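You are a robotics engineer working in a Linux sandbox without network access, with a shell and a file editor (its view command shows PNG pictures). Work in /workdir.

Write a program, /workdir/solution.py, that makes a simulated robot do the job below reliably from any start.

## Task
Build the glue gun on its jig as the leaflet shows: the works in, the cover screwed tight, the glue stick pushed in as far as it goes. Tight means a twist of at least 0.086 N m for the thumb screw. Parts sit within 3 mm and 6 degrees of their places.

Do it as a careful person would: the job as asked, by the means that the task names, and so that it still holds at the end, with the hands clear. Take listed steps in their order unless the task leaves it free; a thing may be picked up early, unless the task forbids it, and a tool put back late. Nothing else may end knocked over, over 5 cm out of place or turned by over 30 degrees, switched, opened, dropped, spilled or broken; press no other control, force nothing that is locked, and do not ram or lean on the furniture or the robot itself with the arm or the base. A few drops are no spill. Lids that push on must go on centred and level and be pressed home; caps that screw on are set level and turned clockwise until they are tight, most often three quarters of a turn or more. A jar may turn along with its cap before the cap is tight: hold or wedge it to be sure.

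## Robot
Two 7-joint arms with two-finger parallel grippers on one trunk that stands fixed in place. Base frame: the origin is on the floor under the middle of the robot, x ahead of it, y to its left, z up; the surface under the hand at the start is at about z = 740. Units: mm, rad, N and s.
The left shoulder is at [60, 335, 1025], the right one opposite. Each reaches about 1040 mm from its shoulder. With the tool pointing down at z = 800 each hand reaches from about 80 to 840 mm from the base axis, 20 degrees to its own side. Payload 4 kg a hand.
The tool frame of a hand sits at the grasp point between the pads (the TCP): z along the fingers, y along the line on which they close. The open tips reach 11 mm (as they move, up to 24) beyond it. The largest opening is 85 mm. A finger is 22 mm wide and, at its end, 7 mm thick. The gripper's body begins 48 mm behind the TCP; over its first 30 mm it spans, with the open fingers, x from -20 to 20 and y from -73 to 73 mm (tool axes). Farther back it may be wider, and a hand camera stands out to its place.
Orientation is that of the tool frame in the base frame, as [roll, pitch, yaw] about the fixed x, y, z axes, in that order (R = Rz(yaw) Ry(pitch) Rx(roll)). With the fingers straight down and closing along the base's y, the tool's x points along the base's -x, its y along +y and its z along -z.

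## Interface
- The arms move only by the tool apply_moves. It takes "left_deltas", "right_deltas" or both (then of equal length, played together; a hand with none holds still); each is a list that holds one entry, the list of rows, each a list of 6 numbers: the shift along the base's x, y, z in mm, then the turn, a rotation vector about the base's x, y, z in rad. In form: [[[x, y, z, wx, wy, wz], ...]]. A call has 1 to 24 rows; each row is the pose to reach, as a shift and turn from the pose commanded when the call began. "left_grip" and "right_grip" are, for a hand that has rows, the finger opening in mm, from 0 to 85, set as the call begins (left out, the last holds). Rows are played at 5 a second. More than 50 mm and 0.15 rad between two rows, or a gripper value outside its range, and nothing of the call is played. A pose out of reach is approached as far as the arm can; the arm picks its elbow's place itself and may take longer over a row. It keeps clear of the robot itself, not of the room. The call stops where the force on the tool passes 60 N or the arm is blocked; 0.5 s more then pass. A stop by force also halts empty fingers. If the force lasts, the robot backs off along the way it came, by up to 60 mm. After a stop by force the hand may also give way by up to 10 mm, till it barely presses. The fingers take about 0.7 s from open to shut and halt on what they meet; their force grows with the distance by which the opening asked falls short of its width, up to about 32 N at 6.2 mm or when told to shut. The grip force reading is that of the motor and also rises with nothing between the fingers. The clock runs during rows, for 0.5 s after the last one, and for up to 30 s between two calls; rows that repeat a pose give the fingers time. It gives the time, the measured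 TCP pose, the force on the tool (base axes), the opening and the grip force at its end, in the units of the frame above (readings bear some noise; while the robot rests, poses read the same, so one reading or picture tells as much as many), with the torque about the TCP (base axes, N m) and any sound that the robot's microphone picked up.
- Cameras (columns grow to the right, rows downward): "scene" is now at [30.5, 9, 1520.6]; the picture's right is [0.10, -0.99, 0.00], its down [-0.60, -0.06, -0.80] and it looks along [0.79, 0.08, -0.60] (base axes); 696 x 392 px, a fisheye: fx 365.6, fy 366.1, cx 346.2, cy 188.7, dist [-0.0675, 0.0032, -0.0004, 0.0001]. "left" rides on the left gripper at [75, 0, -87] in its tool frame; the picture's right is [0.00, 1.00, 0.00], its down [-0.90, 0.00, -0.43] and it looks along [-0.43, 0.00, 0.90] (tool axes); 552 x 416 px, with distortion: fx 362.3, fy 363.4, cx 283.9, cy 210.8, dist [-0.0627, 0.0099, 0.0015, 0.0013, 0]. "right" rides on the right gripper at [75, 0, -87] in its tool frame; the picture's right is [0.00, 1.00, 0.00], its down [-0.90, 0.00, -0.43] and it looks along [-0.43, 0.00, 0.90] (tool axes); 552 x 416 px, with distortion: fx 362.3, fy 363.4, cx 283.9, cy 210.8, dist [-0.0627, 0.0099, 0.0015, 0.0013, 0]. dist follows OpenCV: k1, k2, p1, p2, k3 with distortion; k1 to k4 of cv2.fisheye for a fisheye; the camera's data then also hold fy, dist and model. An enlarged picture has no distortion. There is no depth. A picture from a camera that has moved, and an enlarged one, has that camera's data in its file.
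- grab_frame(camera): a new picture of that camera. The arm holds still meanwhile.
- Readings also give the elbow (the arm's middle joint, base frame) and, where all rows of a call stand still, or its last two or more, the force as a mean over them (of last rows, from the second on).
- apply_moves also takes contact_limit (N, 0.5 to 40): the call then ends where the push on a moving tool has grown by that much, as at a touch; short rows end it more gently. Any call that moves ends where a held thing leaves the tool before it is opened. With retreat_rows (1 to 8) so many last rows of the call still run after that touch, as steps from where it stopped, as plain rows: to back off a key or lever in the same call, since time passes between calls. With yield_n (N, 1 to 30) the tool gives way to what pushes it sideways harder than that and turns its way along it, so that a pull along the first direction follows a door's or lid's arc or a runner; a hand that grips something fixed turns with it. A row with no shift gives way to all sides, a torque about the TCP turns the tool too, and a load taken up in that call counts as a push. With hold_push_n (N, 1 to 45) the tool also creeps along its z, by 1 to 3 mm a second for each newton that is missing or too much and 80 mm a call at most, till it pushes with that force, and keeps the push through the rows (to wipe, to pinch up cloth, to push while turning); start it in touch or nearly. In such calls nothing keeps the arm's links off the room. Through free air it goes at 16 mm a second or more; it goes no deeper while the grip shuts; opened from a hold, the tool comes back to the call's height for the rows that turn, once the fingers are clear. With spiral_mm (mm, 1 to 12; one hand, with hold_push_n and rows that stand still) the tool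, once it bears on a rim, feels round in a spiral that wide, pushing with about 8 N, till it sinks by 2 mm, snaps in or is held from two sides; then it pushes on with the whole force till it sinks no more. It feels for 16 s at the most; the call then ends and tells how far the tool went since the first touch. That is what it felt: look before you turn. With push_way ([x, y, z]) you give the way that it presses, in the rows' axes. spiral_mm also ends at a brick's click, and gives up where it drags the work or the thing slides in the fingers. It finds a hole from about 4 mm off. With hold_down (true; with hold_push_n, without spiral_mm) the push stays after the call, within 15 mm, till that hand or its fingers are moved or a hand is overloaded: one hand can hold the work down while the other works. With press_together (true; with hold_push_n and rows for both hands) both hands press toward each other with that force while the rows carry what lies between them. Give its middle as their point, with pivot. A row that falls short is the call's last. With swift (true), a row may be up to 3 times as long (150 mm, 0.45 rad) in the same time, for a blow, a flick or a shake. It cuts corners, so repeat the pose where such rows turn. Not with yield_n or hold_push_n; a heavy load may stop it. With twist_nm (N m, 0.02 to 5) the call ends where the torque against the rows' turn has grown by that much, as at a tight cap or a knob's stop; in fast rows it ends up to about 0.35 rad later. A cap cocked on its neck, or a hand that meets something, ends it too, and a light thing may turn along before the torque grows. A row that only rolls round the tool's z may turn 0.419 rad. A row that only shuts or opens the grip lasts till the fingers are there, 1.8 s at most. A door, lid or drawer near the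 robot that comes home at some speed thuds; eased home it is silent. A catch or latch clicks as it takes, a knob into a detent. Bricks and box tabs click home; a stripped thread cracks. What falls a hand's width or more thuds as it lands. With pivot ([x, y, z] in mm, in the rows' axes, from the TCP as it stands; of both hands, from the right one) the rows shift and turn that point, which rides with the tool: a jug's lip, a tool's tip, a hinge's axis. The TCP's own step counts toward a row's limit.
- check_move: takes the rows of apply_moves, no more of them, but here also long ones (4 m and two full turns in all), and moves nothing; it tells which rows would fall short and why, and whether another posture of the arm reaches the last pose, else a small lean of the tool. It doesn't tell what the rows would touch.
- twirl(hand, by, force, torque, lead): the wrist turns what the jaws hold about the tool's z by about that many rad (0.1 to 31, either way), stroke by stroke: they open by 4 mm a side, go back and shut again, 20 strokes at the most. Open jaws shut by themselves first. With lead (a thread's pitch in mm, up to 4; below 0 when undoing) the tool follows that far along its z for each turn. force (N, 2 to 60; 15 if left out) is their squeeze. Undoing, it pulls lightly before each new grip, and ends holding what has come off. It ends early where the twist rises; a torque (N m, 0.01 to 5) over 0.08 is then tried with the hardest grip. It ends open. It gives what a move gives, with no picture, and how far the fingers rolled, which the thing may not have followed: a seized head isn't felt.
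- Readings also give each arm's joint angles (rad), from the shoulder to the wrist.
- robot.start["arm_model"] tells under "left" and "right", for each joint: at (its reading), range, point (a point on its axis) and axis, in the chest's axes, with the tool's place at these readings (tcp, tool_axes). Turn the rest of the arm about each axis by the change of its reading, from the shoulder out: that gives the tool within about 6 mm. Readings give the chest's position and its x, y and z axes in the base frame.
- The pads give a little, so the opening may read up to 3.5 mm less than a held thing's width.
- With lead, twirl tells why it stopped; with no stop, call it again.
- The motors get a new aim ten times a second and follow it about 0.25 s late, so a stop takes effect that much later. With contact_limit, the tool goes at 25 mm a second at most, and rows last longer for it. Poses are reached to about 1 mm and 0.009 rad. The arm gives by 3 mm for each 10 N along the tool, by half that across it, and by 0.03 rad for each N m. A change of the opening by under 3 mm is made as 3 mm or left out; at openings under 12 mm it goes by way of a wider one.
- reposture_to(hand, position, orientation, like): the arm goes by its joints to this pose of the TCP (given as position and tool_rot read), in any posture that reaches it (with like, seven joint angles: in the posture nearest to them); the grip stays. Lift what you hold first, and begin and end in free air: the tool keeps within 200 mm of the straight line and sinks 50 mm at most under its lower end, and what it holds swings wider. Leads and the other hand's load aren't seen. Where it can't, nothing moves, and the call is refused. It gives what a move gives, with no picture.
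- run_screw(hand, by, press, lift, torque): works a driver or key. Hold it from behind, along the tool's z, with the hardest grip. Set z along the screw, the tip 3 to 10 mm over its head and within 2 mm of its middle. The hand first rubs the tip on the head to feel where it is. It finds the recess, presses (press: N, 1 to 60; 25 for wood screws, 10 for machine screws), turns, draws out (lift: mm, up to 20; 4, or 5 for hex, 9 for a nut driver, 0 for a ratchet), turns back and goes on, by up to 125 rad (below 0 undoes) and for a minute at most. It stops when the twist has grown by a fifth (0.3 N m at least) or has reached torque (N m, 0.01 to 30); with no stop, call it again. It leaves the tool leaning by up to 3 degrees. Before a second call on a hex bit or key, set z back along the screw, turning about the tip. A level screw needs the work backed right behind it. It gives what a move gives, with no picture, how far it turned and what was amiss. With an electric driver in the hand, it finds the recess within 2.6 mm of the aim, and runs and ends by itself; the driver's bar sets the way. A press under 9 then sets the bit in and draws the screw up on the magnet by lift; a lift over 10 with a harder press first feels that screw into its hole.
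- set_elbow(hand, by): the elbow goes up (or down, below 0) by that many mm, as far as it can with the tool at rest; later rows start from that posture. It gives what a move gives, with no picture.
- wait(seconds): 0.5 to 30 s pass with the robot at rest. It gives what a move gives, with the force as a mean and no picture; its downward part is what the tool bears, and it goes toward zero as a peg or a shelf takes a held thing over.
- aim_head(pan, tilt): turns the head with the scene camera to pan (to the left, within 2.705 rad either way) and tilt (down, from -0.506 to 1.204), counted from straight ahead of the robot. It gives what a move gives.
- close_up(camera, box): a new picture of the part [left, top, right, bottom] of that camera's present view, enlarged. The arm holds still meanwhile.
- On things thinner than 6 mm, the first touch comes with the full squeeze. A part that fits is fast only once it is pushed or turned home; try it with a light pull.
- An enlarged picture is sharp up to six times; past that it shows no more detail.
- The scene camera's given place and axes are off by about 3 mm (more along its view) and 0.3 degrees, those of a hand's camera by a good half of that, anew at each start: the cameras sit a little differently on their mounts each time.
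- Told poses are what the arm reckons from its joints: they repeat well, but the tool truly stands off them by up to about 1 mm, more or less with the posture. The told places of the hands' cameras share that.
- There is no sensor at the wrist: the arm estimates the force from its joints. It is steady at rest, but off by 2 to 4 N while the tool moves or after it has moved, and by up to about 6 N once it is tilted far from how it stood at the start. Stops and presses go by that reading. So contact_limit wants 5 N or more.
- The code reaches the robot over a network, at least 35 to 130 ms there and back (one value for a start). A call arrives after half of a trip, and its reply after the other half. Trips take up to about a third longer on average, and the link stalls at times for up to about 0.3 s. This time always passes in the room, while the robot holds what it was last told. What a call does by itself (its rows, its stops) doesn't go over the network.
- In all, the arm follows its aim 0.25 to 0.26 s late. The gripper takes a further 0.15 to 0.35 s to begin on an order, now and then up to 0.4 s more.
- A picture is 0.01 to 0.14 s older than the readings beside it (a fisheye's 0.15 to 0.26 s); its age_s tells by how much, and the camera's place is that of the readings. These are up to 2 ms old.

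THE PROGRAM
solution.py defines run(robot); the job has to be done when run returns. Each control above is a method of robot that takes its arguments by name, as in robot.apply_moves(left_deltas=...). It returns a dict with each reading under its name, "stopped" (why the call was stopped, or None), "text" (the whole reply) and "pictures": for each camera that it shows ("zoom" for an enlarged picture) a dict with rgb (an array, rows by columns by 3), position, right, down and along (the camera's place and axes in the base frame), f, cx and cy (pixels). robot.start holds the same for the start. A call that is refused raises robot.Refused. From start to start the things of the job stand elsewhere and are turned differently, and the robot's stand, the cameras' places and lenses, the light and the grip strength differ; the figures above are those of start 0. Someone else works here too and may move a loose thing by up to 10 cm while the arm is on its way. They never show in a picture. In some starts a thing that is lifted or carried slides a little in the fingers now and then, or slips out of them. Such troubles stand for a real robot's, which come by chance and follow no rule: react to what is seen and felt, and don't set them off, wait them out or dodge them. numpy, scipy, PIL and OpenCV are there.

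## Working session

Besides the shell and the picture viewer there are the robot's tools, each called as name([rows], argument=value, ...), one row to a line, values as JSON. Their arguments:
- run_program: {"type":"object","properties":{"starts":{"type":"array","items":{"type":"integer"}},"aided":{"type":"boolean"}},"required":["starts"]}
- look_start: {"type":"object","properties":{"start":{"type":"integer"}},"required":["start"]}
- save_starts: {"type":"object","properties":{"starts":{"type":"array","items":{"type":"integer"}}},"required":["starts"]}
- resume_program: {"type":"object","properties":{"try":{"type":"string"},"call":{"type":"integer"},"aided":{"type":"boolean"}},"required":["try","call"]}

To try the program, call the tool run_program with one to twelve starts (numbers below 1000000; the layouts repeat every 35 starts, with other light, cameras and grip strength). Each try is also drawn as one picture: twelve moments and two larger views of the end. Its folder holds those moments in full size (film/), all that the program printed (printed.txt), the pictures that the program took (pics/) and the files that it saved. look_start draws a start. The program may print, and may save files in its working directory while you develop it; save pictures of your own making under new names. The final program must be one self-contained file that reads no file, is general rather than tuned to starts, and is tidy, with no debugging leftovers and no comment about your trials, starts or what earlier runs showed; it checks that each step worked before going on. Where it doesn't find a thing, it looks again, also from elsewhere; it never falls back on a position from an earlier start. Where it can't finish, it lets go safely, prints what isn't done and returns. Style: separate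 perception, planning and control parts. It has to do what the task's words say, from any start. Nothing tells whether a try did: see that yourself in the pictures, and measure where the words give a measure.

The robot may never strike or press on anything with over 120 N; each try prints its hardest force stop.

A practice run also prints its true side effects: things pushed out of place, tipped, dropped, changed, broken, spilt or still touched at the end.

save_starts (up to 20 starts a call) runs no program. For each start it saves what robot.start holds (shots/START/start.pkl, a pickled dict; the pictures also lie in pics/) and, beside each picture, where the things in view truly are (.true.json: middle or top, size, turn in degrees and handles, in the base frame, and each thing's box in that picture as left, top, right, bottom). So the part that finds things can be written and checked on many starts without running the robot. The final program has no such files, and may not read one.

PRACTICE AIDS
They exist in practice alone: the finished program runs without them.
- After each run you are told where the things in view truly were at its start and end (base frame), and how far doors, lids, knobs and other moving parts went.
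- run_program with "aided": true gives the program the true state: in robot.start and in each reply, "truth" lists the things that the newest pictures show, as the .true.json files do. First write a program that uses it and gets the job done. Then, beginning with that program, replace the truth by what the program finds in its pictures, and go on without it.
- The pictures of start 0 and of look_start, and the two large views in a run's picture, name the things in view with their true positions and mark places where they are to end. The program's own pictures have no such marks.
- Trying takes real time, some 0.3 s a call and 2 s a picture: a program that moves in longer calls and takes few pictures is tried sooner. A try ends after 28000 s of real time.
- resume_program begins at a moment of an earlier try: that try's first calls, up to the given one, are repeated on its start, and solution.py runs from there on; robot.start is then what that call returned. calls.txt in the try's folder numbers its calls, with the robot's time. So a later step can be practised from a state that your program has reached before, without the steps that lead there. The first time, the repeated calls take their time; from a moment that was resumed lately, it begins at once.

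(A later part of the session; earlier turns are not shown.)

View /workdir/tmp/a.png

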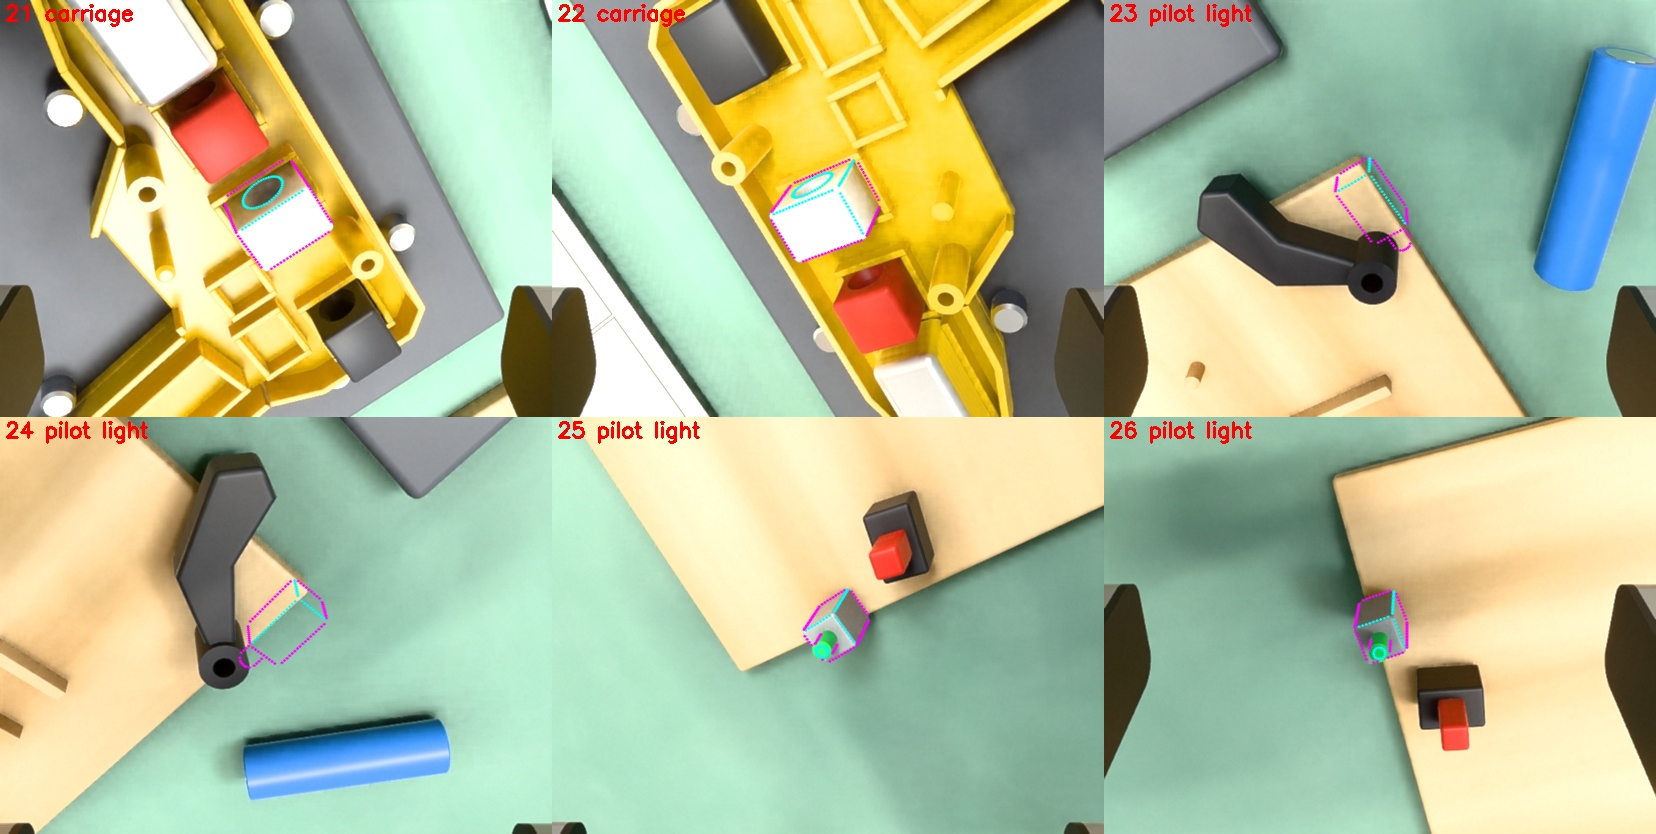

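```bash
cd /workdir && ls && wc -l src/* solution.py && cat dev/build.sh
```

```text
__pycache__
data
dev
old
pics
runs
shots
solution.py
src
start0
tmp
    19 src/00_head.py
   267 src/10_geometry.py
   286 src/20_models.py
   141 src/30_vision.py
   217 src/35_match.py
   422 src/40_survey.py
   423 src/50_planning.py
   180 src/60_control.py
   653 src/70_job.py
  2779 solution.py
  5387 total
#!/bin/bash
# usage: build.sh [extra files appended]; without extras the '# DBG' lines are dropped
cd /workdir
python - "$@" <<'P'
import sys,glob
text="\n\n\n".join(open(f).read().strip("\n") for f in sorted(glob.glob("src/*.py")))+"\n"
if len(sys.argv)==1: text="".join(l for l in text.splitlines(True) if not l.endswith("# DBG\n"))
open("solution.py","w").write(text+"".join(open(f).read() for f in sys.argv[1:]))
P
python -m py_compile solution.py && wc -l solution.py
```

run_program(starts=[44,45,47,51,90,92,105,108,109,110,111,112])

```text
start 44: the program ran to its end; ended at 1765 s after 818 calls; force stops 0; side effects: none; picture: runs/055_start44/film.png
truly, at the start (base frame, mm): heater middle [715.0, 143.0, 758.0], turned 106.0 degrees; red stick sleeve middle [765.0, 230.0, 749.0], turned 78.0 degrees; white feed carriage middle [701.0, 82.0, 758.0], turned 65.0 degrees; black stick guide middle [629.0, 174.0, 758.0], turned -78.0 degrees; glue gun trigger middle [561.0, 87.0, 756.0], turned 10.0 degrees; power switch middle [696.0, 239.0, 762.0], turned 128.0 degrees; pilot light module middle [700.0, 210.0, 761.0], turned -90.0 degrees; battery cell middle [485.0, 103.0, 749.0], turned -54.0 degrees; charging module middle [533.0, 258.0, 745.0], turned -4.0 degrees; glue gun cover middle [616.0, -328.0, 755.0], turned -90.0 degrees;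 long glue stick middle [749.0, -325.0, 763.0], turned -90.0 degrees; thumb screw middle [561.0, -209.0, 748.0], turned 67.0 degrees; thumb screw middle [696.0, -214.0, 748.0], turned -152.0 degrees; thumb screw middle [483.0, -375.0, 748.0], turned 28.0 degrees; left gun parts board middle [628.0, 160.0, 748.0], turned -90.0 degrees; glue gun housing middle [623.0, -77.0, 765.0], turned -90.0 degrees
truly, at the end (base frame, mm): heater middle [689.0, 1.0, 767.0], turned -89.0 degrees; red stick sleeve middle [690.0, -48.0, 767.0], turned -89.0 degrees; white feed carriage middle [690.0, -80.0, 767.0], turned 91.0 degrees; black stick guide middle [691.0, -130.0, 767.0], turned -90.0 degrees; glue gun trigger middle [637.0, -78.0, 765.0], turned -90.0 degrees; power switch middle [667.0, -123.0, 771.0], turned 90.0 degrees; pilot light module middle [669.0, -100.0, 770.0], turned -179.0 degrees; battery cell middle [617.0, -127.0, 766.0], turned -79.0 degrees; charging module middle [570.0, -136.0, 766.0], turned -79.0 degrees; glue gun cover middle [623.0, -76.0, 774.0], turned -89.0 degrees; thumb screw middle [704.0, -104.0, 779.0], turned 166.0 degrees; thumb screw middle [668.0, -50.0, 779.0], turned 70.0 degrees; denim shorts middle [597.0, 514.0, 773.0], its own corners (two of the hem, then the upper outer ends) [[587.0, 468.0, 741.0], [717.0, 477.0, 741.0], [715.0, 582.0, 746.0], [567.0, 607.0, 742.0]], the middle of its top edge [673.0, 534.0, 741.0], 18% lying open; right gun parts board middle [638.0, -325.0, 752.0], turned -90.0 degrees; left gun parts board middle [628.0, 160.0, 748.0], turned -90.0 degrees
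t 1765 calls 818 real 3197 cpu 391 MB 369

start 45: the program ran to its end; ended at 1832 s after 783 calls; force stops 0; side effects: none; picture: runs/055_start45/film.png
truly, at the start (base frame, mm): heater middle [754.0, 194.0, 758.0], turned -144.0 degrees; red stick sleeve middle [768.0, 361.0, 749.0], turned 166.0 degrees; white feed carriage middle [767.0, 279.0, 758.0], turned 172.0 degrees; black stick guide middle [646.0, 192.0, 758.0], turned 20.0 degrees; glue gun trigger middle [594.0, 192.0, 756.0], turned -4.0 degrees; power switch middle [627.0, 394.0, 754.0], turned 116.0 degrees; pilot light module middle [702.0, 315.0, 761.0], turned -159.0 degrees; battery cell middle [623.0, 261.0, 757.0], turned -90.0 degrees; charging module middle [625.0, 309.0, 757.0], turned 167.0 degrees; glue gun cover middle [666.0, -228.0, 755.0], turned -90.0 degrees; long glue stick middle [799.0, -225.0, 763.0], turned -90.0 degrees; thumb screw middle [702.0, -118.0, 748.0], turned -24.0 degrees; thumb screw middle [593.0, -195.0, 761.0], turned -90.0 degrees; thumb screw middle [503.0, -237.0, 748.0], turned 62.0 degrees; left gun parts board middle [678.0, 260.0, 748.0], turned -90.0 degrees; glue gun jig middle [678.0, 30.0, 750.0], turned -90.0 degrees
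truly, at the end (base frame, mm): heater middle [739.0, 101.0, 767.0], turned -89.0 degrees; red stick sleeve middle [740.0, 51.0, 767.0], turned -89.0 degrees; white feed carriage middle [740.0, 20.0, 767.0], turned 91.0 degrees; black stick guide middle [741.0, -30.0, 767.0], turned 90.0 degrees; glue gun trigger middle [688.0, 21.0, 765.0], turned -88.0 degrees; power switch middle [716.0, -24.0, 771.0], turned 91.0 degrees; pilot light module middle [719.0, 0.0, 770.0], turned -179.0 degrees; battery cell middle [667.0, -27.0, 766.0], turned 101.0 degrees; charging module middle [619.0, -36.0, 766.0], turned -79.0 degrees; glue gun cover middle [673.0, 23.0, 774.0], turned -90.0 degrees; long glue stick middle [740.0, -9.0, 767.0], turned -91.0 degrees; thumb screw middle [754.0, -4.0, 779.0], turned 66.0 degrees; thumb screw middle [718.0, 50.0, 779.0], turned 138.0 degrees; denim shorts middle [647.0, 614.0, 773.0], its own corners (two of the hem, then the upper outer ends) [[637.0, 569.0, 741.0], [767.0, 577.0, 741.0], [765.0, 682.0, 746.0], [617.0, 707.0, 742.0]], the middle of its top edge [723.0, 634.0, 741.0], 18% lying open
t 1831 calls 783 real 3339 cpu 333 MB 359

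start 47: the program ran to its end; ended at 1992 s after 900 calls; force stops 0; side effects: none; picture: runs/055_start47/film.png
truly, at the start (base frame, mm): heater middle [748.0, 262.0, 758.0], turned -110.0 degrees; red stick sleeve middle [646.0, 299.0, 758.0], turned 129.0 degrees; white feed carriage middle [742.0, 183.0, 758.0], turned 166.0 degrees; black stick guide middle [684.0, 160.0, 751.0], turned 12.0 degrees; glue gun trigger middle [601.0, 186.0, 756.0], turned -64.0 degrees; power switch middle [699.0, 370.0, 746.0], turned 173.0 degrees; pilot light module middle [816.0, 262.0, 745.0], turned 85.0 degrees; battery cell middle [522.0, 217.0, 749.0], turned 171.0 degrees; charging module middle [637.0, 353.0, 745.0], turned 27.0 degrees; glue gun cover middle [676.0, -232.0, 755.0], turned -91.0 degrees; long glue stick middle [809.0, -230.0, 763.0], turned -91.0 degrees; thumb screw middle [748.0, -93.0, 748.0], turned -88.0 degrees; thumb screw middle [623.0, -108.0, 748.0], turned 27.0 degrees; thumb screw middle [517.0, -266.0, 748.0], turned 4.0 degrees; left gun parts board middle [678.0, 260.0, 748.0], turned -90.0 degrees; right gun parts board middle [698.0, -228.0, 752.0], turned -91.0 degrees
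truly, at the end (base frame, mm): heater middle [740.0, 101.0, 767.0], turned -89.0 degrees; red stick sleeve middle [740.0, 51.0, 767.0], turned 90.0 degrees; white feed carriage middle [740.0, 20.0, 767.0], turned 91.0 degrees; black stick guide middle [740.0, -30.0, 767.0], turned 91.0 degrees; glue gun trigger middle [687.0, 22.0, 765.0], turned -89.0 degrees; power switch middle [716.0, -24.0, 771.0], turned 91.0 degrees; pilot light module middle [720.0, 0.0, 770.0], turned 90.0 degrees; battery cell middle [667.0, -27.0, 766.0], turned 101.0 degrees; charging module middle [619.0, -36.0, 766.0], turned 101.0 degrees; glue gun cover middle [673.0, 23.0, 774.0], turned -89.0 degrees; thumb screw middle [599.0, -40.0, 779.0], turned 89.0 degrees; thumb screw middle [754.0, -4.0, 779.0], turned 62.0 degrees; thumb screw middle [718.0, 49.0, 779.0], turned 61.0 degrees; denim shorts middle [647.0, 614.0, 773.0], its own corners (two of the hem, then the upper outer ends) [[637.0, 569.0, 741.0], [767.0, 577.0, 741.0], [765.0, 682.0, 746.0], [617.0, 707.0, 742.0]], the middle of its top edge [723.0, 634.0, 741.0], 18% lying open
t 1991 calls 900 real 3650 cpu 431 MB 422

start 51: the program ran to its end; ended at 1966 s after 922 calls; force stops 0; side effects: none; picture: runs/055_start51/film.png
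truly, at the start (base frame, mm): heater middle [753.0, 132.0, 758.0], turned -90.0 degrees; red stick sleeve middle [817.0, 136.0, 749.0], turned 103.0 degrees; white feed carriage middle [717.0, 174.0, 758.0], turned 131.0 degrees; black stick guide middle [715.0, 117.0, 758.0], turned -57.0 degrees; glue gun trigger middle [592.0, 88.0, 756.0], turned 28.0 degrees; power switch middle [721.0, 223.0, 762.0], turned 80.0 degrees; pilot light module middle [747.0, 236.0, 761.0], turned 95.0 degrees; battery cell middle [514.0, 114.0, 749.0], turned -38.0 degrees; charging module middle [584.0, 222.0, 757.0], turned 138.0 degrees; glue gun cover middle [676.0, -329.0, 755.0], turned -91.0 degrees; long glue stick middle [809.0, -328.0, 763.0], turned -91.0 degrees; thumb screw middle [602.0, -210.0, 748.0], turned 106.0 degrees; thumb screw middle [604.0, -295.0, 761.0], turned -91.0 degrees; thumb screw middle [603.0, -340.0, 761.0], turned -91.0 degrees; left gun parts board middle [678.0, 160.0, 748.0], turned -90.0 degrees; right gun parts board middle [698.0, -326.0, 752.0], turned -91.0 degrees
truly, at the end (base frame, mm): heater middle [740.0, 0.0, 767.0], turned -90.0 degrees; red stick sleeve middle [740.0, -49.0, 767.0], turned -89.0 degrees; white feed carriage middle [740.0, -81.0, 767.0], turned 92.0 degrees; black stick guide middle [740.0, -131.0, 767.0], turned -90.0 degrees; glue gun trigger middle [687.0, -79.0, 765.0], turned -88.0 degrees; power switch middle [716.0, -124.0, 771.0], turned 90.0 degrees; pilot light module middle [719.0, -101.0, 770.0], turned 90.0 degrees; battery cell middle [667.0, -127.0, 766.0], turned -79.0 degrees; charging module middle [619.0, -137.0, 766.0], turned 101.0 degrees; glue gun cover middle [672.0, -77.0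, 774.0], turned -90.0 degrees; thumb screw middle [754.0, -105.0, 779.0], turned 49.0 degrees; thumb screw middle [718.0, -51.0, 779.0], turned -39.0 degrees; denim shorts middle [647.0, 514.0, 773.0], its own corners (two of the hem, then the upper outer ends) [[637.0, 468.0, 741.0], [767.0, 477.0, 741.0], [765.0, 582.0, 746.0], [617.0, 607.0, 742.0]], the middle of its top edge [723.0, 534.0, 741.0], 18% lying open; right gun parts board middle [698.0, -326.0, 752.0], turned -91.0 degrees
t 1965 calls 922 real 4106 cpu 327 MB 344

start 90: the program ran to its end; ended at 1465 s after 679 calls; force stops 0; side effects: none; picture: runs/055_start90/film.png
truly, at the start (base frame, mm): heater middle [742.0, 132.0, 758.0], turned 157.0 degrees; red stick sleeve middle [667.0, 285.0, 758.0], turned 34.0 degrees; white feed carriage middle [660.0, 194.0, 758.0], turned 38.0 degrees; black stick guide middle [653.0, 137.0, 758.0], turned -28.0 degrees; glue gun trigger middle [532.0, 149.0, 756.0], turned -145.0 degrees; power switch middle [614.0, 272.0, 762.0], turned -88.0 degrees; pilot light module middle [708.0, 248.0, 761.0], turned -134.0 degrees; battery cell middle [573.0, 211.0, 757.0], turned -90.0 degrees; charging module middle [547.0, 310.0, 750.0], turned 85.0 degrees; glue gun cover middle [597.0, -275.0, 755.0], turned -90.0 degrees; long glue stick middle [729.0, -271.0, 763.0], turned -90.0 degrees; thumb screw middle [524.0, -197.0, 761.0], turned -90.0 degrees; thumb screw middle [524.0, -242.0, 761.0], turned -90.0 degrees; thumb screw middle [494.0, -263.0, 750.0], turned 101.0 degrees; left gun parts board middle [628.0, 210.0, 748.0], turned -90.0 degrees; right gun parts board middle [619.0, -272.0, 752.0], turned -90.0 degrees
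truly, at the end (base frame, mm): heater middle [690.0, 51.0, 767.0], turned -89.0 degrees; red stick sleeve middle [690.0, 1.0, 767.0], turned 92.0 degrees; white feed carriage middle [690.0, -30.0, 767.0], turned -89.0 degrees; black stick guide middle [690.0, -80.0, 767.0], turned -89.0 degrees; glue gun trigger middle [637.0, -28.0, 765.0], turned -89.0 degrees; power switch middle [666.0, -74.0, 771.0], turned 90.0 degrees; pilot light module middle [669.0, -50.0, 770.0], turned -179.0 degrees; battery cell middle [617.0, -77.0, 766.0], turned 101.0 degrees; charging module middle [569.0, -86.0, 766.0], turned -79.0 degrees; glue gun cover middle [623.0, -26.0, 774.0], turned -89.0 degrees; thumb screw middle [704.0, -54.0, 779.0], turned -130.0 degrees; thumb screw middle [668.0, 0.0, 779.0], turned -141.0 degrees; denim shorts middle [597.0, 564.0, 773.0], its own corners (two of the hem, then the upper outer ends) [[587.0, 518.0, 741.0], [717.0, 527.0, 741.0], [715.0, 632.0, 746.0], [567.0, 657.0, 742.0]], the middle of its top edge [673.0, 584.0, 741.0], 18% lying open; right gun parts board middle [619.0, -272.0, 752.0], turned -90.0 degrees; left gun parts board middle [628.0, 210.0, 748.0], turned -90.0 degrees; yellow backdrop cloth middle [632.0, -657.0, 767.0], its own corners [[569.0, -553.0, 741.0], [634.0, -613.0, 741.0], [693.0, -711.0, 769.0], [672.0, -604.0, 757.0]], 18% lying open
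t 1465 calls 679 real 2729 cpu 308 MB 370

start 92: the program ran to its end; ended at 1813 s after 842 calls; force stops 0; side effects: none; picture: runs/055_start92/film.png
truly, at the start (base frame, mm): heater middle [754.0, 196.0, 758.0], turned -60.0 degrees; red stick sleeve middle [719.0, 272.0, 758.0], turned -117.0 degrees; white feed carriage middle [700.0, 205.0, 758.0], turned -90.0 degrees; black stick guide middle [791.0, 112.0, 749.0], turned 24.0 degrees; glue gun trigger middle [626.0, 160.0, 756.0], turned -90.0 degrees; power switch middle [545.0, 230.0, 749.0], turned 24.0 degrees; pilot light module middle [777.0, 274.0, 761.0], turned -137.0 degrees; battery cell middle [544.0, 190.0, 753.0], turned 58.0 degrees; charging module middle [598.0, 304.0, 745.0], turned 8.0 degrees; glue gun cover middle [669.0, -286.0, 755.0], turned -88.0 degrees; long glue stick middle [802.0, -278.0, 763.0], turned -88.0 degrees; thumb screw middle [593.0, -210.0, 761.0], turned -88.0 degrees; thumb screw middle [594.0, -255.0, 761.0], turned -88.0 degrees; thumb screw middle [529.0, -349.0, 748.0], turned 123.0 degrees; left gun parts board middle [678.0, 210.0, 748.0], turned -90.0 degrees; glue gun jig middle [678.0, -20.0, 750.0], turned -90.0 degrees
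truly, at the end (base frame, mm): heater middle [739.0, 51.0, 767.0], turned -89.0 degrees; red stick sleeve middle [739.0, 1.0, 767.0], turned -89.0 degrees; white feed carriage middle [740.0, -30.0, 767.0], turned -90.0 degrees; black stick guide middle [740.0, -80.0, 767.0], turned -89.0 degrees; glue gun trigger middle [688.0, -29.0, 765.0], turned -88.0 degrees; power switch middle [716.0, -73.0, 771.0], turned 91.0 degrees; pilot light module middle [719.0, -50.0, 770.0], turned -179.0 degrees; battery cell middle [667.0, -77.0, 766.0], turned 101.0 degrees; charging module middle [619.0, -87.0, 766.0], turned -79.0 degrees; glue gun cover middle [673.0, -27.0, 774.0], turned -89.0 degrees; thumb screw middle [754.0, -54.0, 779.0], turned -107.0 degrees; thumb screw middle [718.0, 0.0, 779.0], turned 130.0 degrees; denim shorts middle [647.0, 564.0, 773.0], its own corners (two of the hem, then the upper outer ends) [[637.0, 519.0, 741.0], [767.0, 527.0, 741.0], [765.0, 632.0, 746.0], [617.0, 657.0, 742.0]], the middle of its top edge [723.0, 584.0, 741.0], 18% lying open; right gun parts board middle [690.0, -282.0, 752.0], turned -88.0 degrees
t 1813 calls 842 real 3838 cpu 285 MB 374

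start 105: the program ran to its end; ended at 2175 s after 989 calls; force stops 0; side effects: none; picture: runs/055_start105/film.png
truly, at the start (base frame, mm): heater middle [777.0, 152.0, 758.0], turned 60.0 degrees; red stick sleeve middle [744.0, 289.0, 758.0], turned 174.0 degrees; white feed carriage middle [750.0, 231.0, 758.0], turned 49.0 degrees; black stick guide middle [696.0, 171.0, 758.0], turned 14.0 degrees; glue gun trigger middle [534.0, 193.0, 748.0], turned -168.0 degrees; power switch middle [616.0, 318.0, 746.0], turned -149.0 degrees; pilot light module middle [779.0, 288.0, 761.0], turned 73.0 degrees; battery cell middle [515.0, 66.0, 749.0], turned 125.0 degrees; charging module middle [573.0, 304.0, 745.0], turned 164.0 degrees; glue gun cover middle [666.0, -278.0, 755.0], turned -90.0 degrees; long glue stick middle [799.0, -275.0, 763.0], turned -90.0 degrees; thumb screw middle [588.0, -171.0, 749.0], turned 166.0 degrees; thumb screw middle [593.0, -245.0, 761.0], turned -90.0 degrees; thumb screw middle [547.0, -279.0, 748.0], turned -144.0 degrees; glue gun housing middle [673.0, -27.0, 765.0], turned -90.0 degrees; right gun parts board middle [688.0, -275.0, 752.0], turned -90.0 degrees
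truly, at the end (base frame, mm): heater middle [740.0, 51.0, 767.0], turned -89.0 degrees; red stick sleeve middle [740.0, 1.0, 767.0], turned 90.0 degrees; white feed carriage middle [740.0, -30.0, 767.0], turned 90.0 degrees; black stick guide middle [740.0, -80.0, 767.0], turned -90.0 degrees; glue gun trigger middle [687.0, -28.0, 765.0], turned -90.0 degrees; power switch middle [716.0, -73.0, 771.0], turned 91.0 degrees; pilot light module middle [719.0, -50.0, 770.0], turned 91.0 degrees; battery cell middle [667.0, -76.0, 766.0], turned 101.0 degrees; charging module middle [619.0, -86.0, 766.0], turned -79.0 degrees; glue gun cover middle [674.0, -26.0, 774.0], turned -89.0 degrees; long glue stick middle [740.0, -59.0, 767.0], turned 89.0 degrees; thumb screw middle [599.0, -90.0, 779.0], turned 78.0 degrees; thumb screw middle [754.0, -54.0, 779.0], turned -92.0 degrees; thumb screw middle [718.0, 0.0, 779.0], turned 142.0 degrees; denim shorts middle [647.0, 564.0, 773.0], its own corners (two of the hem, then the upper outer ends) [[637.0, 519.0, 741.0], [767.0, 527.0, 741.0], [765.0, 632.0, 746.0], [617.0, 657.0, 742.0]], the middle of its top edge [723.0, 584.0, 741.0], 18% lying open; right gun parts board middle [688.0, -275.0, 752.0], turned -90.0 degrees
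t 2174 calls 989 real 3848 cpu 504 MB 415

start 108: the program ran to its end; ended at 2286 s after 1093 calls; force stops 0; side effects: none; picture: runs/055_start108/film.png
truly, at the start (base frame, mm): heater middle [720.0, 127.0, 758.0], turned -123.0 degrees; red stick sleeve middle [563.0, 197.0, 758.0], turned 15.0 degrees; white feed carriage middle [621.0, 149.0, 758.0], turned 59.0 degrees; black stick guide middle [650.0, 105.0, 758.0], turned -90.0 degrees; glue gun trigger middle [576.0, 110.0, 756.0], turned -90.0 degrees; power switch middle [665.0, 269.0, 746.0], turned 14.0 degrees; pilot light module middle [722.0, 193.0, 761.0], turned 16.0 degrees; battery cell middle [469.0, 137.0, 749.0], turned -92.0 degrees; charging module middle [524.0, 198.0, 757.0], turned -57.0 degrees; glue gun cover middle [616.0, -329.0, 755.0], turned -90.0 degrees; long glue stick middle [749.0, -325.0, 763.0], turned -90.0 degrees; thumb screw middle [543.0, -250.0, 761.0], turned -90.0 degrees; thumb screw middle [543.0, -295.0, 761.0], turned -90.0 degrees; thumb screw middle [479.0, -366.0, 748.0], turned 142.0 degrees; right gun parts board middle [638.0, -325.0, 752.0], turned -90.0 degrees; glue gun housing middle [623.0, -78.0, 765.0], turned -90.0 degrees
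truly, at the end (base frame, mm): heater middle [690.0, 0.0, 767.0], turned -89.0 degrees; red stick sleeve middle [690.0, -49.0, 767.0], turned 91.0 degrees; white feed carriage middle [690.0, -80.0, 767.0], turned 91.0 degrees; black stick guide middle [690.0, -131.0, 767.0], turned -90.0 degrees; glue gun trigger middle [637.0, -79.0, 765.0], turned -88.0 degrees; power switch middle [667.0, -124.0, 771.0], turned -90.0 degrees; pilot light module middle [670.0, -100.0, 770.0], turned 1.0 degrees; battery cell middle [617.0, -127.0, 766.0], turned -79.0 degrees; charging module middle [569.0, -136.0, 766.0], turned 101.0 degrees; glue gun cover middle [623.0, -76.0, 774.0], turned -90.0 degrees; long glue stick middle [690.0, -109.0, 767.0], turned -91.0 degrees; thumb screw middle [704.0, -105.0, 779.0], turned 71.0 degrees; thumb screw middle [668.0, -51.0, 779.0], turned 82.0 degrees; denim shorts middle [597.0, 514.0, 773.0], its own corners (two of the hem, then the upper outer ends) [[587.0, 468.0, 741.0], [717.0, 477.0, 741.0], [715.0, 582.0, 746.0], [567.0, 607.0, 742.0]], the middle of its top edge [673.0, 534.0, 741.0], 18% lying open; right gun parts board middle [638.0, -325.0, 752.0], turned -90.0 degrees; left gun parts board middle [628.0, 160.0, 748.0], turned -90.0 degrees
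t 2285 calls 1093 real 3936 cpu 454 MB 365

start 109: the program ran to its end; ended at 1561 s after 726 calls; force stops 0; side effects: none; picture: runs/055_start109/film.png
truly, at the start (base frame, mm): heater middle [732.0, 203.0, 758.0], turned 75.0 degrees; red stick sleeve middle [682.0, 319.0, 749.0], turned -167.0 degrees; white feed carriage middle [681.0, 205.0, 758.0], turned 145.0 degrees; black stick guide middle [650.0, 155.0, 758.0], turned -90.0 degrees; glue gun trigger middle [474.0, 100.0, 748.0], turned -74.0 degrees; power switch middle [530.0, 247.0, 762.0], turned -146.0 degrees; pilot light module middle [700.0, 260.0, 761.0], turned -90.0 degrees; battery cell middle [499.0, 177.0, 754.0], turned 101.0 degrees; charging module middle [540.0, 312.0, 745.0], turned -168.0 degrees; glue gun cover middle [622.0, -284.0, 755.0], turned -88.0 degrees; long glue stick middle [755.0, -275.0, 763.0], turned -88.0 degrees; thumb screw middle [546.0, -209.0, 761.0], turned -88.0 degrees; thumb screw middle [534.0, -171.0, 748.0], turned 13.0 degrees; thumb screw middle [489.0, -370.0, 748.0], turned 173.0 degrees; glue gun housing middle [623.0, -28.0, 765.0], turned -90.0 degrees; glue gun jig middle [628.0, -20.0, 750.0], turned -90.0 degrees
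truly, at the end (base frame, mm): heater middle [689.0, 51.0, 767.0], turned -89.0 degrees; red stick sleeve middle [690.0, 1.0, 767.0], turned 92.0 degrees; white feed carriage middle [690.0, -30.0, 767.0], turned 91.0 degrees; black stick guide middle [691.0, -80.0, 767.0], turned -90.0 degrees; glue gun trigger middle [637.0, -28.0, 765.0], turned -90.0 degrees; power switch middle [667.0, -73.0, 771.0], turned 91.0 degrees; pilot light module middle [670.0, -50.0, 770.0], turned -89.0 degrees; battery cell middle [617.0, -78.0, 766.0], turned 101.0 degrees; charging module middle [569.0, -87.0, 766.0], turned 102.0 degrees; glue gun cover middle [624.0, -26.0, 774.0], turned -89.0 degrees; long glue stick middle [690.0, -59.0, 767.0], turned -90.0 degrees; thumb screw middle [704.0, -54.0, 779.0], turned -116.0 degrees; thumb screw middle [549.0, -90.0, 779.0], turned 164.0 degrees; thumb screw middle [668.0, -1.0, 779.0], turned 114.0 degrees; denim shorts middle [597.0, 564.0, 773.0], its own corners (two of the hem, then the upper outer ends) [[587.0, 518.0, 741.0], [717.0, 527.0, 741.0], [715.0, 632.0, 746.0], [567.0, 657.0, 742.0]], the middle of its top edge [673.0, 584.0, 741.0], 18% lying open; right gun parts board middle [644.0, -280.0, 752.0], turned -87.0 degrees
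t 1560 calls 726 real 2901 cpu 304 MB 369

start 110: the program ran to its end; ended at 1897 s after 902 calls; force stops 0; side effects: none; picture: runs/055_start110/film.png
truly, at the start (base frame, mm): heater middle [733.0, 231.0, 758.0], turned -153.0 degrees; red stick sleeve middle [586.0, 317.0, 749.0], turned -172.0 degrees; white feed carriage middle [683.0, 164.0, 758.0], turned -176.0 degrees; black stick guide middle [637.0, 111.0, 751.0], turned 163.0 degrees; glue gun trigger middle [465.0, 169.0, 748.0], turned 152.0 degrees; power switch middle [766.0, 267.0, 746.0], turned 73.0 degrees; pilot light module middle [698.0, 286.0, 761.0], turned -27.0 degrees; battery cell middle [563.0, 107.0, 749.0], turned -94.0 degrees; charging module middle [533.0, 284.0, 757.0], turned -114.0 degrees; glue gun cover middle [616.0, -278.0, 755.0], turned -90.0 degrees; long glue stick middle [749.0, -275.0, 763.0], turned -90.0 degrees; thumb screw middle [561.0, -161.0, 748.0], turned -3.0 degrees; thumb screw middle [543.0, -245.0, 761.0], turned -90.0 degrees; thumb screw middle [482.0, -330.0, 748.0], turned 14.0 degrees; right gun parts board middle [638.0, -275.0, 752.0], turned -90.0 degrees; glue gun housing middle [623.0, -27.0, 765.0], turned -90.0 degrees
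truly, at the end (base frame, mm): heater middle [690.0, 51.0, 767.0], turned -89.0 degrees; red stick sleeve middle [690.0, 1.0, 767.0], turned 91.0 degrees; white feed carriage middle [690.0, -30.0, 767.0], turned -89.0 degrees; black stick guide middle [690.0, -80.0, 767.0], turned -90.0 degrees; glue gun trigger middle [638.0, -29.0, 765.0], turned -88.0 degrees; power switch middle [667.0, -73.0, 771.0], turned 91.0 degrees; pilot light module middle [669.0, -50.0, 770.0], turned -89.0 degrees; battery cell middle [617.0, -77.0, 766.0], turned -79.0 degrees; charging module middle [570.0, -86.0, 766.0], turned 101.0 degrees; glue gun cover middle [623.0, -27.0, 774.0], turned -90.0 degrees; thumb screw middle [704.0, -54.0, 779.0], turned 152.0 degrees; thumb screw middle [668.0, -1.0, 779.0], turned 169.0 degrees; denim shorts middle [597.0, 564.0, 773.0], its own corners (two of the hem, then the upper outer ends) [[587.0, 518.0, 741.0], [717.0, 527.0, 741.0], [715.0, 632.0, 746.0], [567.0, 657.0, 742.0]], the middle of its top edge [673.0, 584.0, 741.0], 18% lying open; right gun parts board middle [638.0, -275.0, 752.0], turned -90.0 degrees; left gun parts board middle [628.0, 210.0, 748.0], turned -90.0 degrees; yellow backdrop cloth middle [632.0, -657.0, 767.0], its own corners [[569.0, -553.0, 741.0], [634.0, -613.0, 741.0], [693.0, -711.0, 769.0], [672.0, -604.0, 757.0]], 18% lying open
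t 1897 calls 902 real 3382 cpu 433 MB 435

start 111: the program ran to its end; ended at 1968 s after 868 calls; force stops 0; side effects: none; picture: runs/055_start111/film.png
truly, at the start (base frame, mm): heater middle [753.0, 282.0, 758.0], turned -90.0 degrees; red stick sleeve middle [641.0, 361.0, 758.0], turned -4.0 degrees; white feed carriage middle [702.0, 325.0, 758.0], turned 71.0 degrees; black stick guide middle [711.0, 253.0, 758.0], turned -26.0 degrees; glue gun trigger middle [511.0, 240.0, 748.0], turned 92.0 degrees; power switch middle [747.0, 389.0, 762.0], turned 112.0 degrees; pilot light module middle [774.0, 371.0, 761.0], turned -89.0 degrees; battery cell middle [623.0, 311.0, 757.0], turned -90.0 degrees; charging module middle [671.0, 369.0, 757.0], turned -98.0 degrees; glue gun cover middle [666.0, -179.0, 755.0], turned -90.0 degrees; long glue stick middle [799.0, -175.0, 763.0], turned -90.0 degrees; thumb screw middle [741.0, -66.0, 748.0], turned -43.0 degrees; thumb screw middle [593.0, -145.0, 761.0], turned -90.0 degrees; thumb screw middle [504.0, -222.0, 748.0], turned -67.0 degrees; left gun parts board middle [678.0, 310.0, 748.0], turned -90.0 degrees; right gun parts board middle [688.0, -175.0, 752.0], turned -90.0 degrees
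truly, at the end (base frame, mm): heater middle [740.0, 153.0, 767.0], turned -89.0 degrees; red stick sleeve middle [741.0, 104.0, 767.0], turned -89.0 degrees; white feed carriage middle [742.0, 72.0, 767.0], turned -89.0 degrees; black stick guide middle [743.0, 22.0, 767.0], turned -89.0 degrees; glue gun trigger middle [689.0, 73.0, 765.0], turned -87.0 degrees; power switch middle [718.0, 28.0, 771.0], turned 91.0 degrees; pilot light module middle [721.0, 52.0, 770.0], turned -89.0 degrees; battery cell middle [669.0, 24.0, 766.0], turned 102.0 degrees; charging module middle [621.0, 15.0, 766.0], turned 102.0 degrees; glue gun cover middle [675.0, 76.0, 774.0], turned -89.0 degrees; long glue stick middle [743.0, 44.0, 767.0], turned -89.0 degrees; thumb screw middle [756.0, 49.0, 779.0], turned 71.0 degrees; thumb screw middle [719.0, 102.0, 779.0], turned -140.0 degrees; left gun parts board middle [678.0, 310.0, 748.0], turned -90.0 degrees; denim shorts middle [647.0, 664.0, 773.0], its own corners (two of the hem, then the upper outer ends) [[637.0, 618.0, 741.0], [767.0, 627.0, 741.0], [765.0, 732.0, 746.0], [617.0, 757.0, 742.0]], the middle of its top edge [723.0, 684.0, 741.0], 18% lying open; right gun parts board middle [686.0, -179.0, 752.0], turned -91.0 degrees
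t 1968 calls 868 real 3584 cpu 441 MB 423

start 112: the program ran to its end; ended at 1770 s after 811 calls; force stops 0; side effects: none; picture: runs/055_start112/film.png
truly, at the start (base frame, mm): heater middle [724.0, 211.0, 758.0], turned -12.0 degrees; red stick sleeve middle [581.0, 284.0, 758.0], turned -5.0 degrees; white feed carriage middle [634.0, 214.0, 758.0], turned 103.0 degrees; black stick guide middle [711.0, 165.0, 758.0], turned 177.0 degrees; glue gun trigger middle [553.0, 169.0, 756.0], turned 102.0 degrees; power switch middle [704.0, 260.0, 762.0], turned 74.0 degrees; pilot light module middle [617.0, 299.0, 745.0], turned -130.0 degrees; battery cell middle [485.0, 190.0, 749.0], turned -155.0 degrees; charging module middle [504.0, 253.0, 745.0], turned 60.0 degrees; glue gun cover middle [616.0, -279.0, 755.0], turned -90.0 degrees; long glue stick middle [749.0, -275.0, 763.0], turned -90.0 degrees; thumb screw middle [543.0, -200.0, 761.0], turned -90.0 degrees; thumb screw middle [628.0, -158.0, 748.0], turned -85.0 degrees; thumb screw middle [471.0, -287.0, 748.0], turned 34.0 degrees; left gun parts board middle [629.0, 205.0, 748.0], turned -90.0 degrees; denim shorts middle [597.0, 564.0, 773.0], its own corners (two of the hem, then the upper outer ends) [[587.0, 518.0, 741.0], [717.0, 527.0, 741.0], [715.0, 632.0, 746.0], [567.0, 657.0, 742.0]], the middle of its top edge [673.0, 584.0, 741.0], 18% lying open
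truly, at the end (base frame, mm): heater middle [690.0, 51.0, 767.0], turned -89.0 degrees; red stick sleeve middle [690.0, 1.0, 767.0], turned -89.0 degrees; white feed carriage middle [690.0, -30.0, 767.0], turned 91.0 degrees; black stick guide middle [691.0, -80.0, 767.0], turned -90.0 degrees; glue gun trigger middle [637.0, -28.0, 765.0], turned -90.0 degrees; power switch middle [667.0, -73.0, 771.0], turned 91.0 degrees; pilot light module middle [669.0, -50.0, 770.0], turned 0.0 degrees; battery cell middle [617.0, -77.0, 766.0], turned 101.0 degrees; charging module middle [570.0, -87.0, 766.0], turned 101.0 degrees; glue gun cover middle [624.0, -26.0, 774.0], turned -89.0 degrees; thumb screw middle [704.0, -54.0, 779.0], turned 59.0 degrees; thumb screw middle [668.0, -1.0, 779.0], turned 80.0 degrees; denim shorts middle [597.0, 564.0, 773.0], its own corners (two of the hem, then the upper outer ends) [[587.0, 518.0, 741.0], [717.0, 527.0, 741.0], [715.0, 632.0, 746.0], [567.0, 657.0, 742.0]], the middle of its top edge [673.0, 584.0, 741.0], 18% lying open; right gun parts board middle [638.0, -275.0, 752.0], turned -90.0 degrees; left gun parts board middle [630.0, 205.0, 748.0], turned -90.0 degrees; yellow backdrop cloth middle [632.0, -658.0, 767.0], its own corners [[569.0, -553.0, 741.0], [634.0, -614.0, 741.0], [693.0, -711.0, 769.0], [671.0, -604.0, 757.0]], 18% lying open
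t 1770 calls 811 real 3239 cpu 397 MB 428
```

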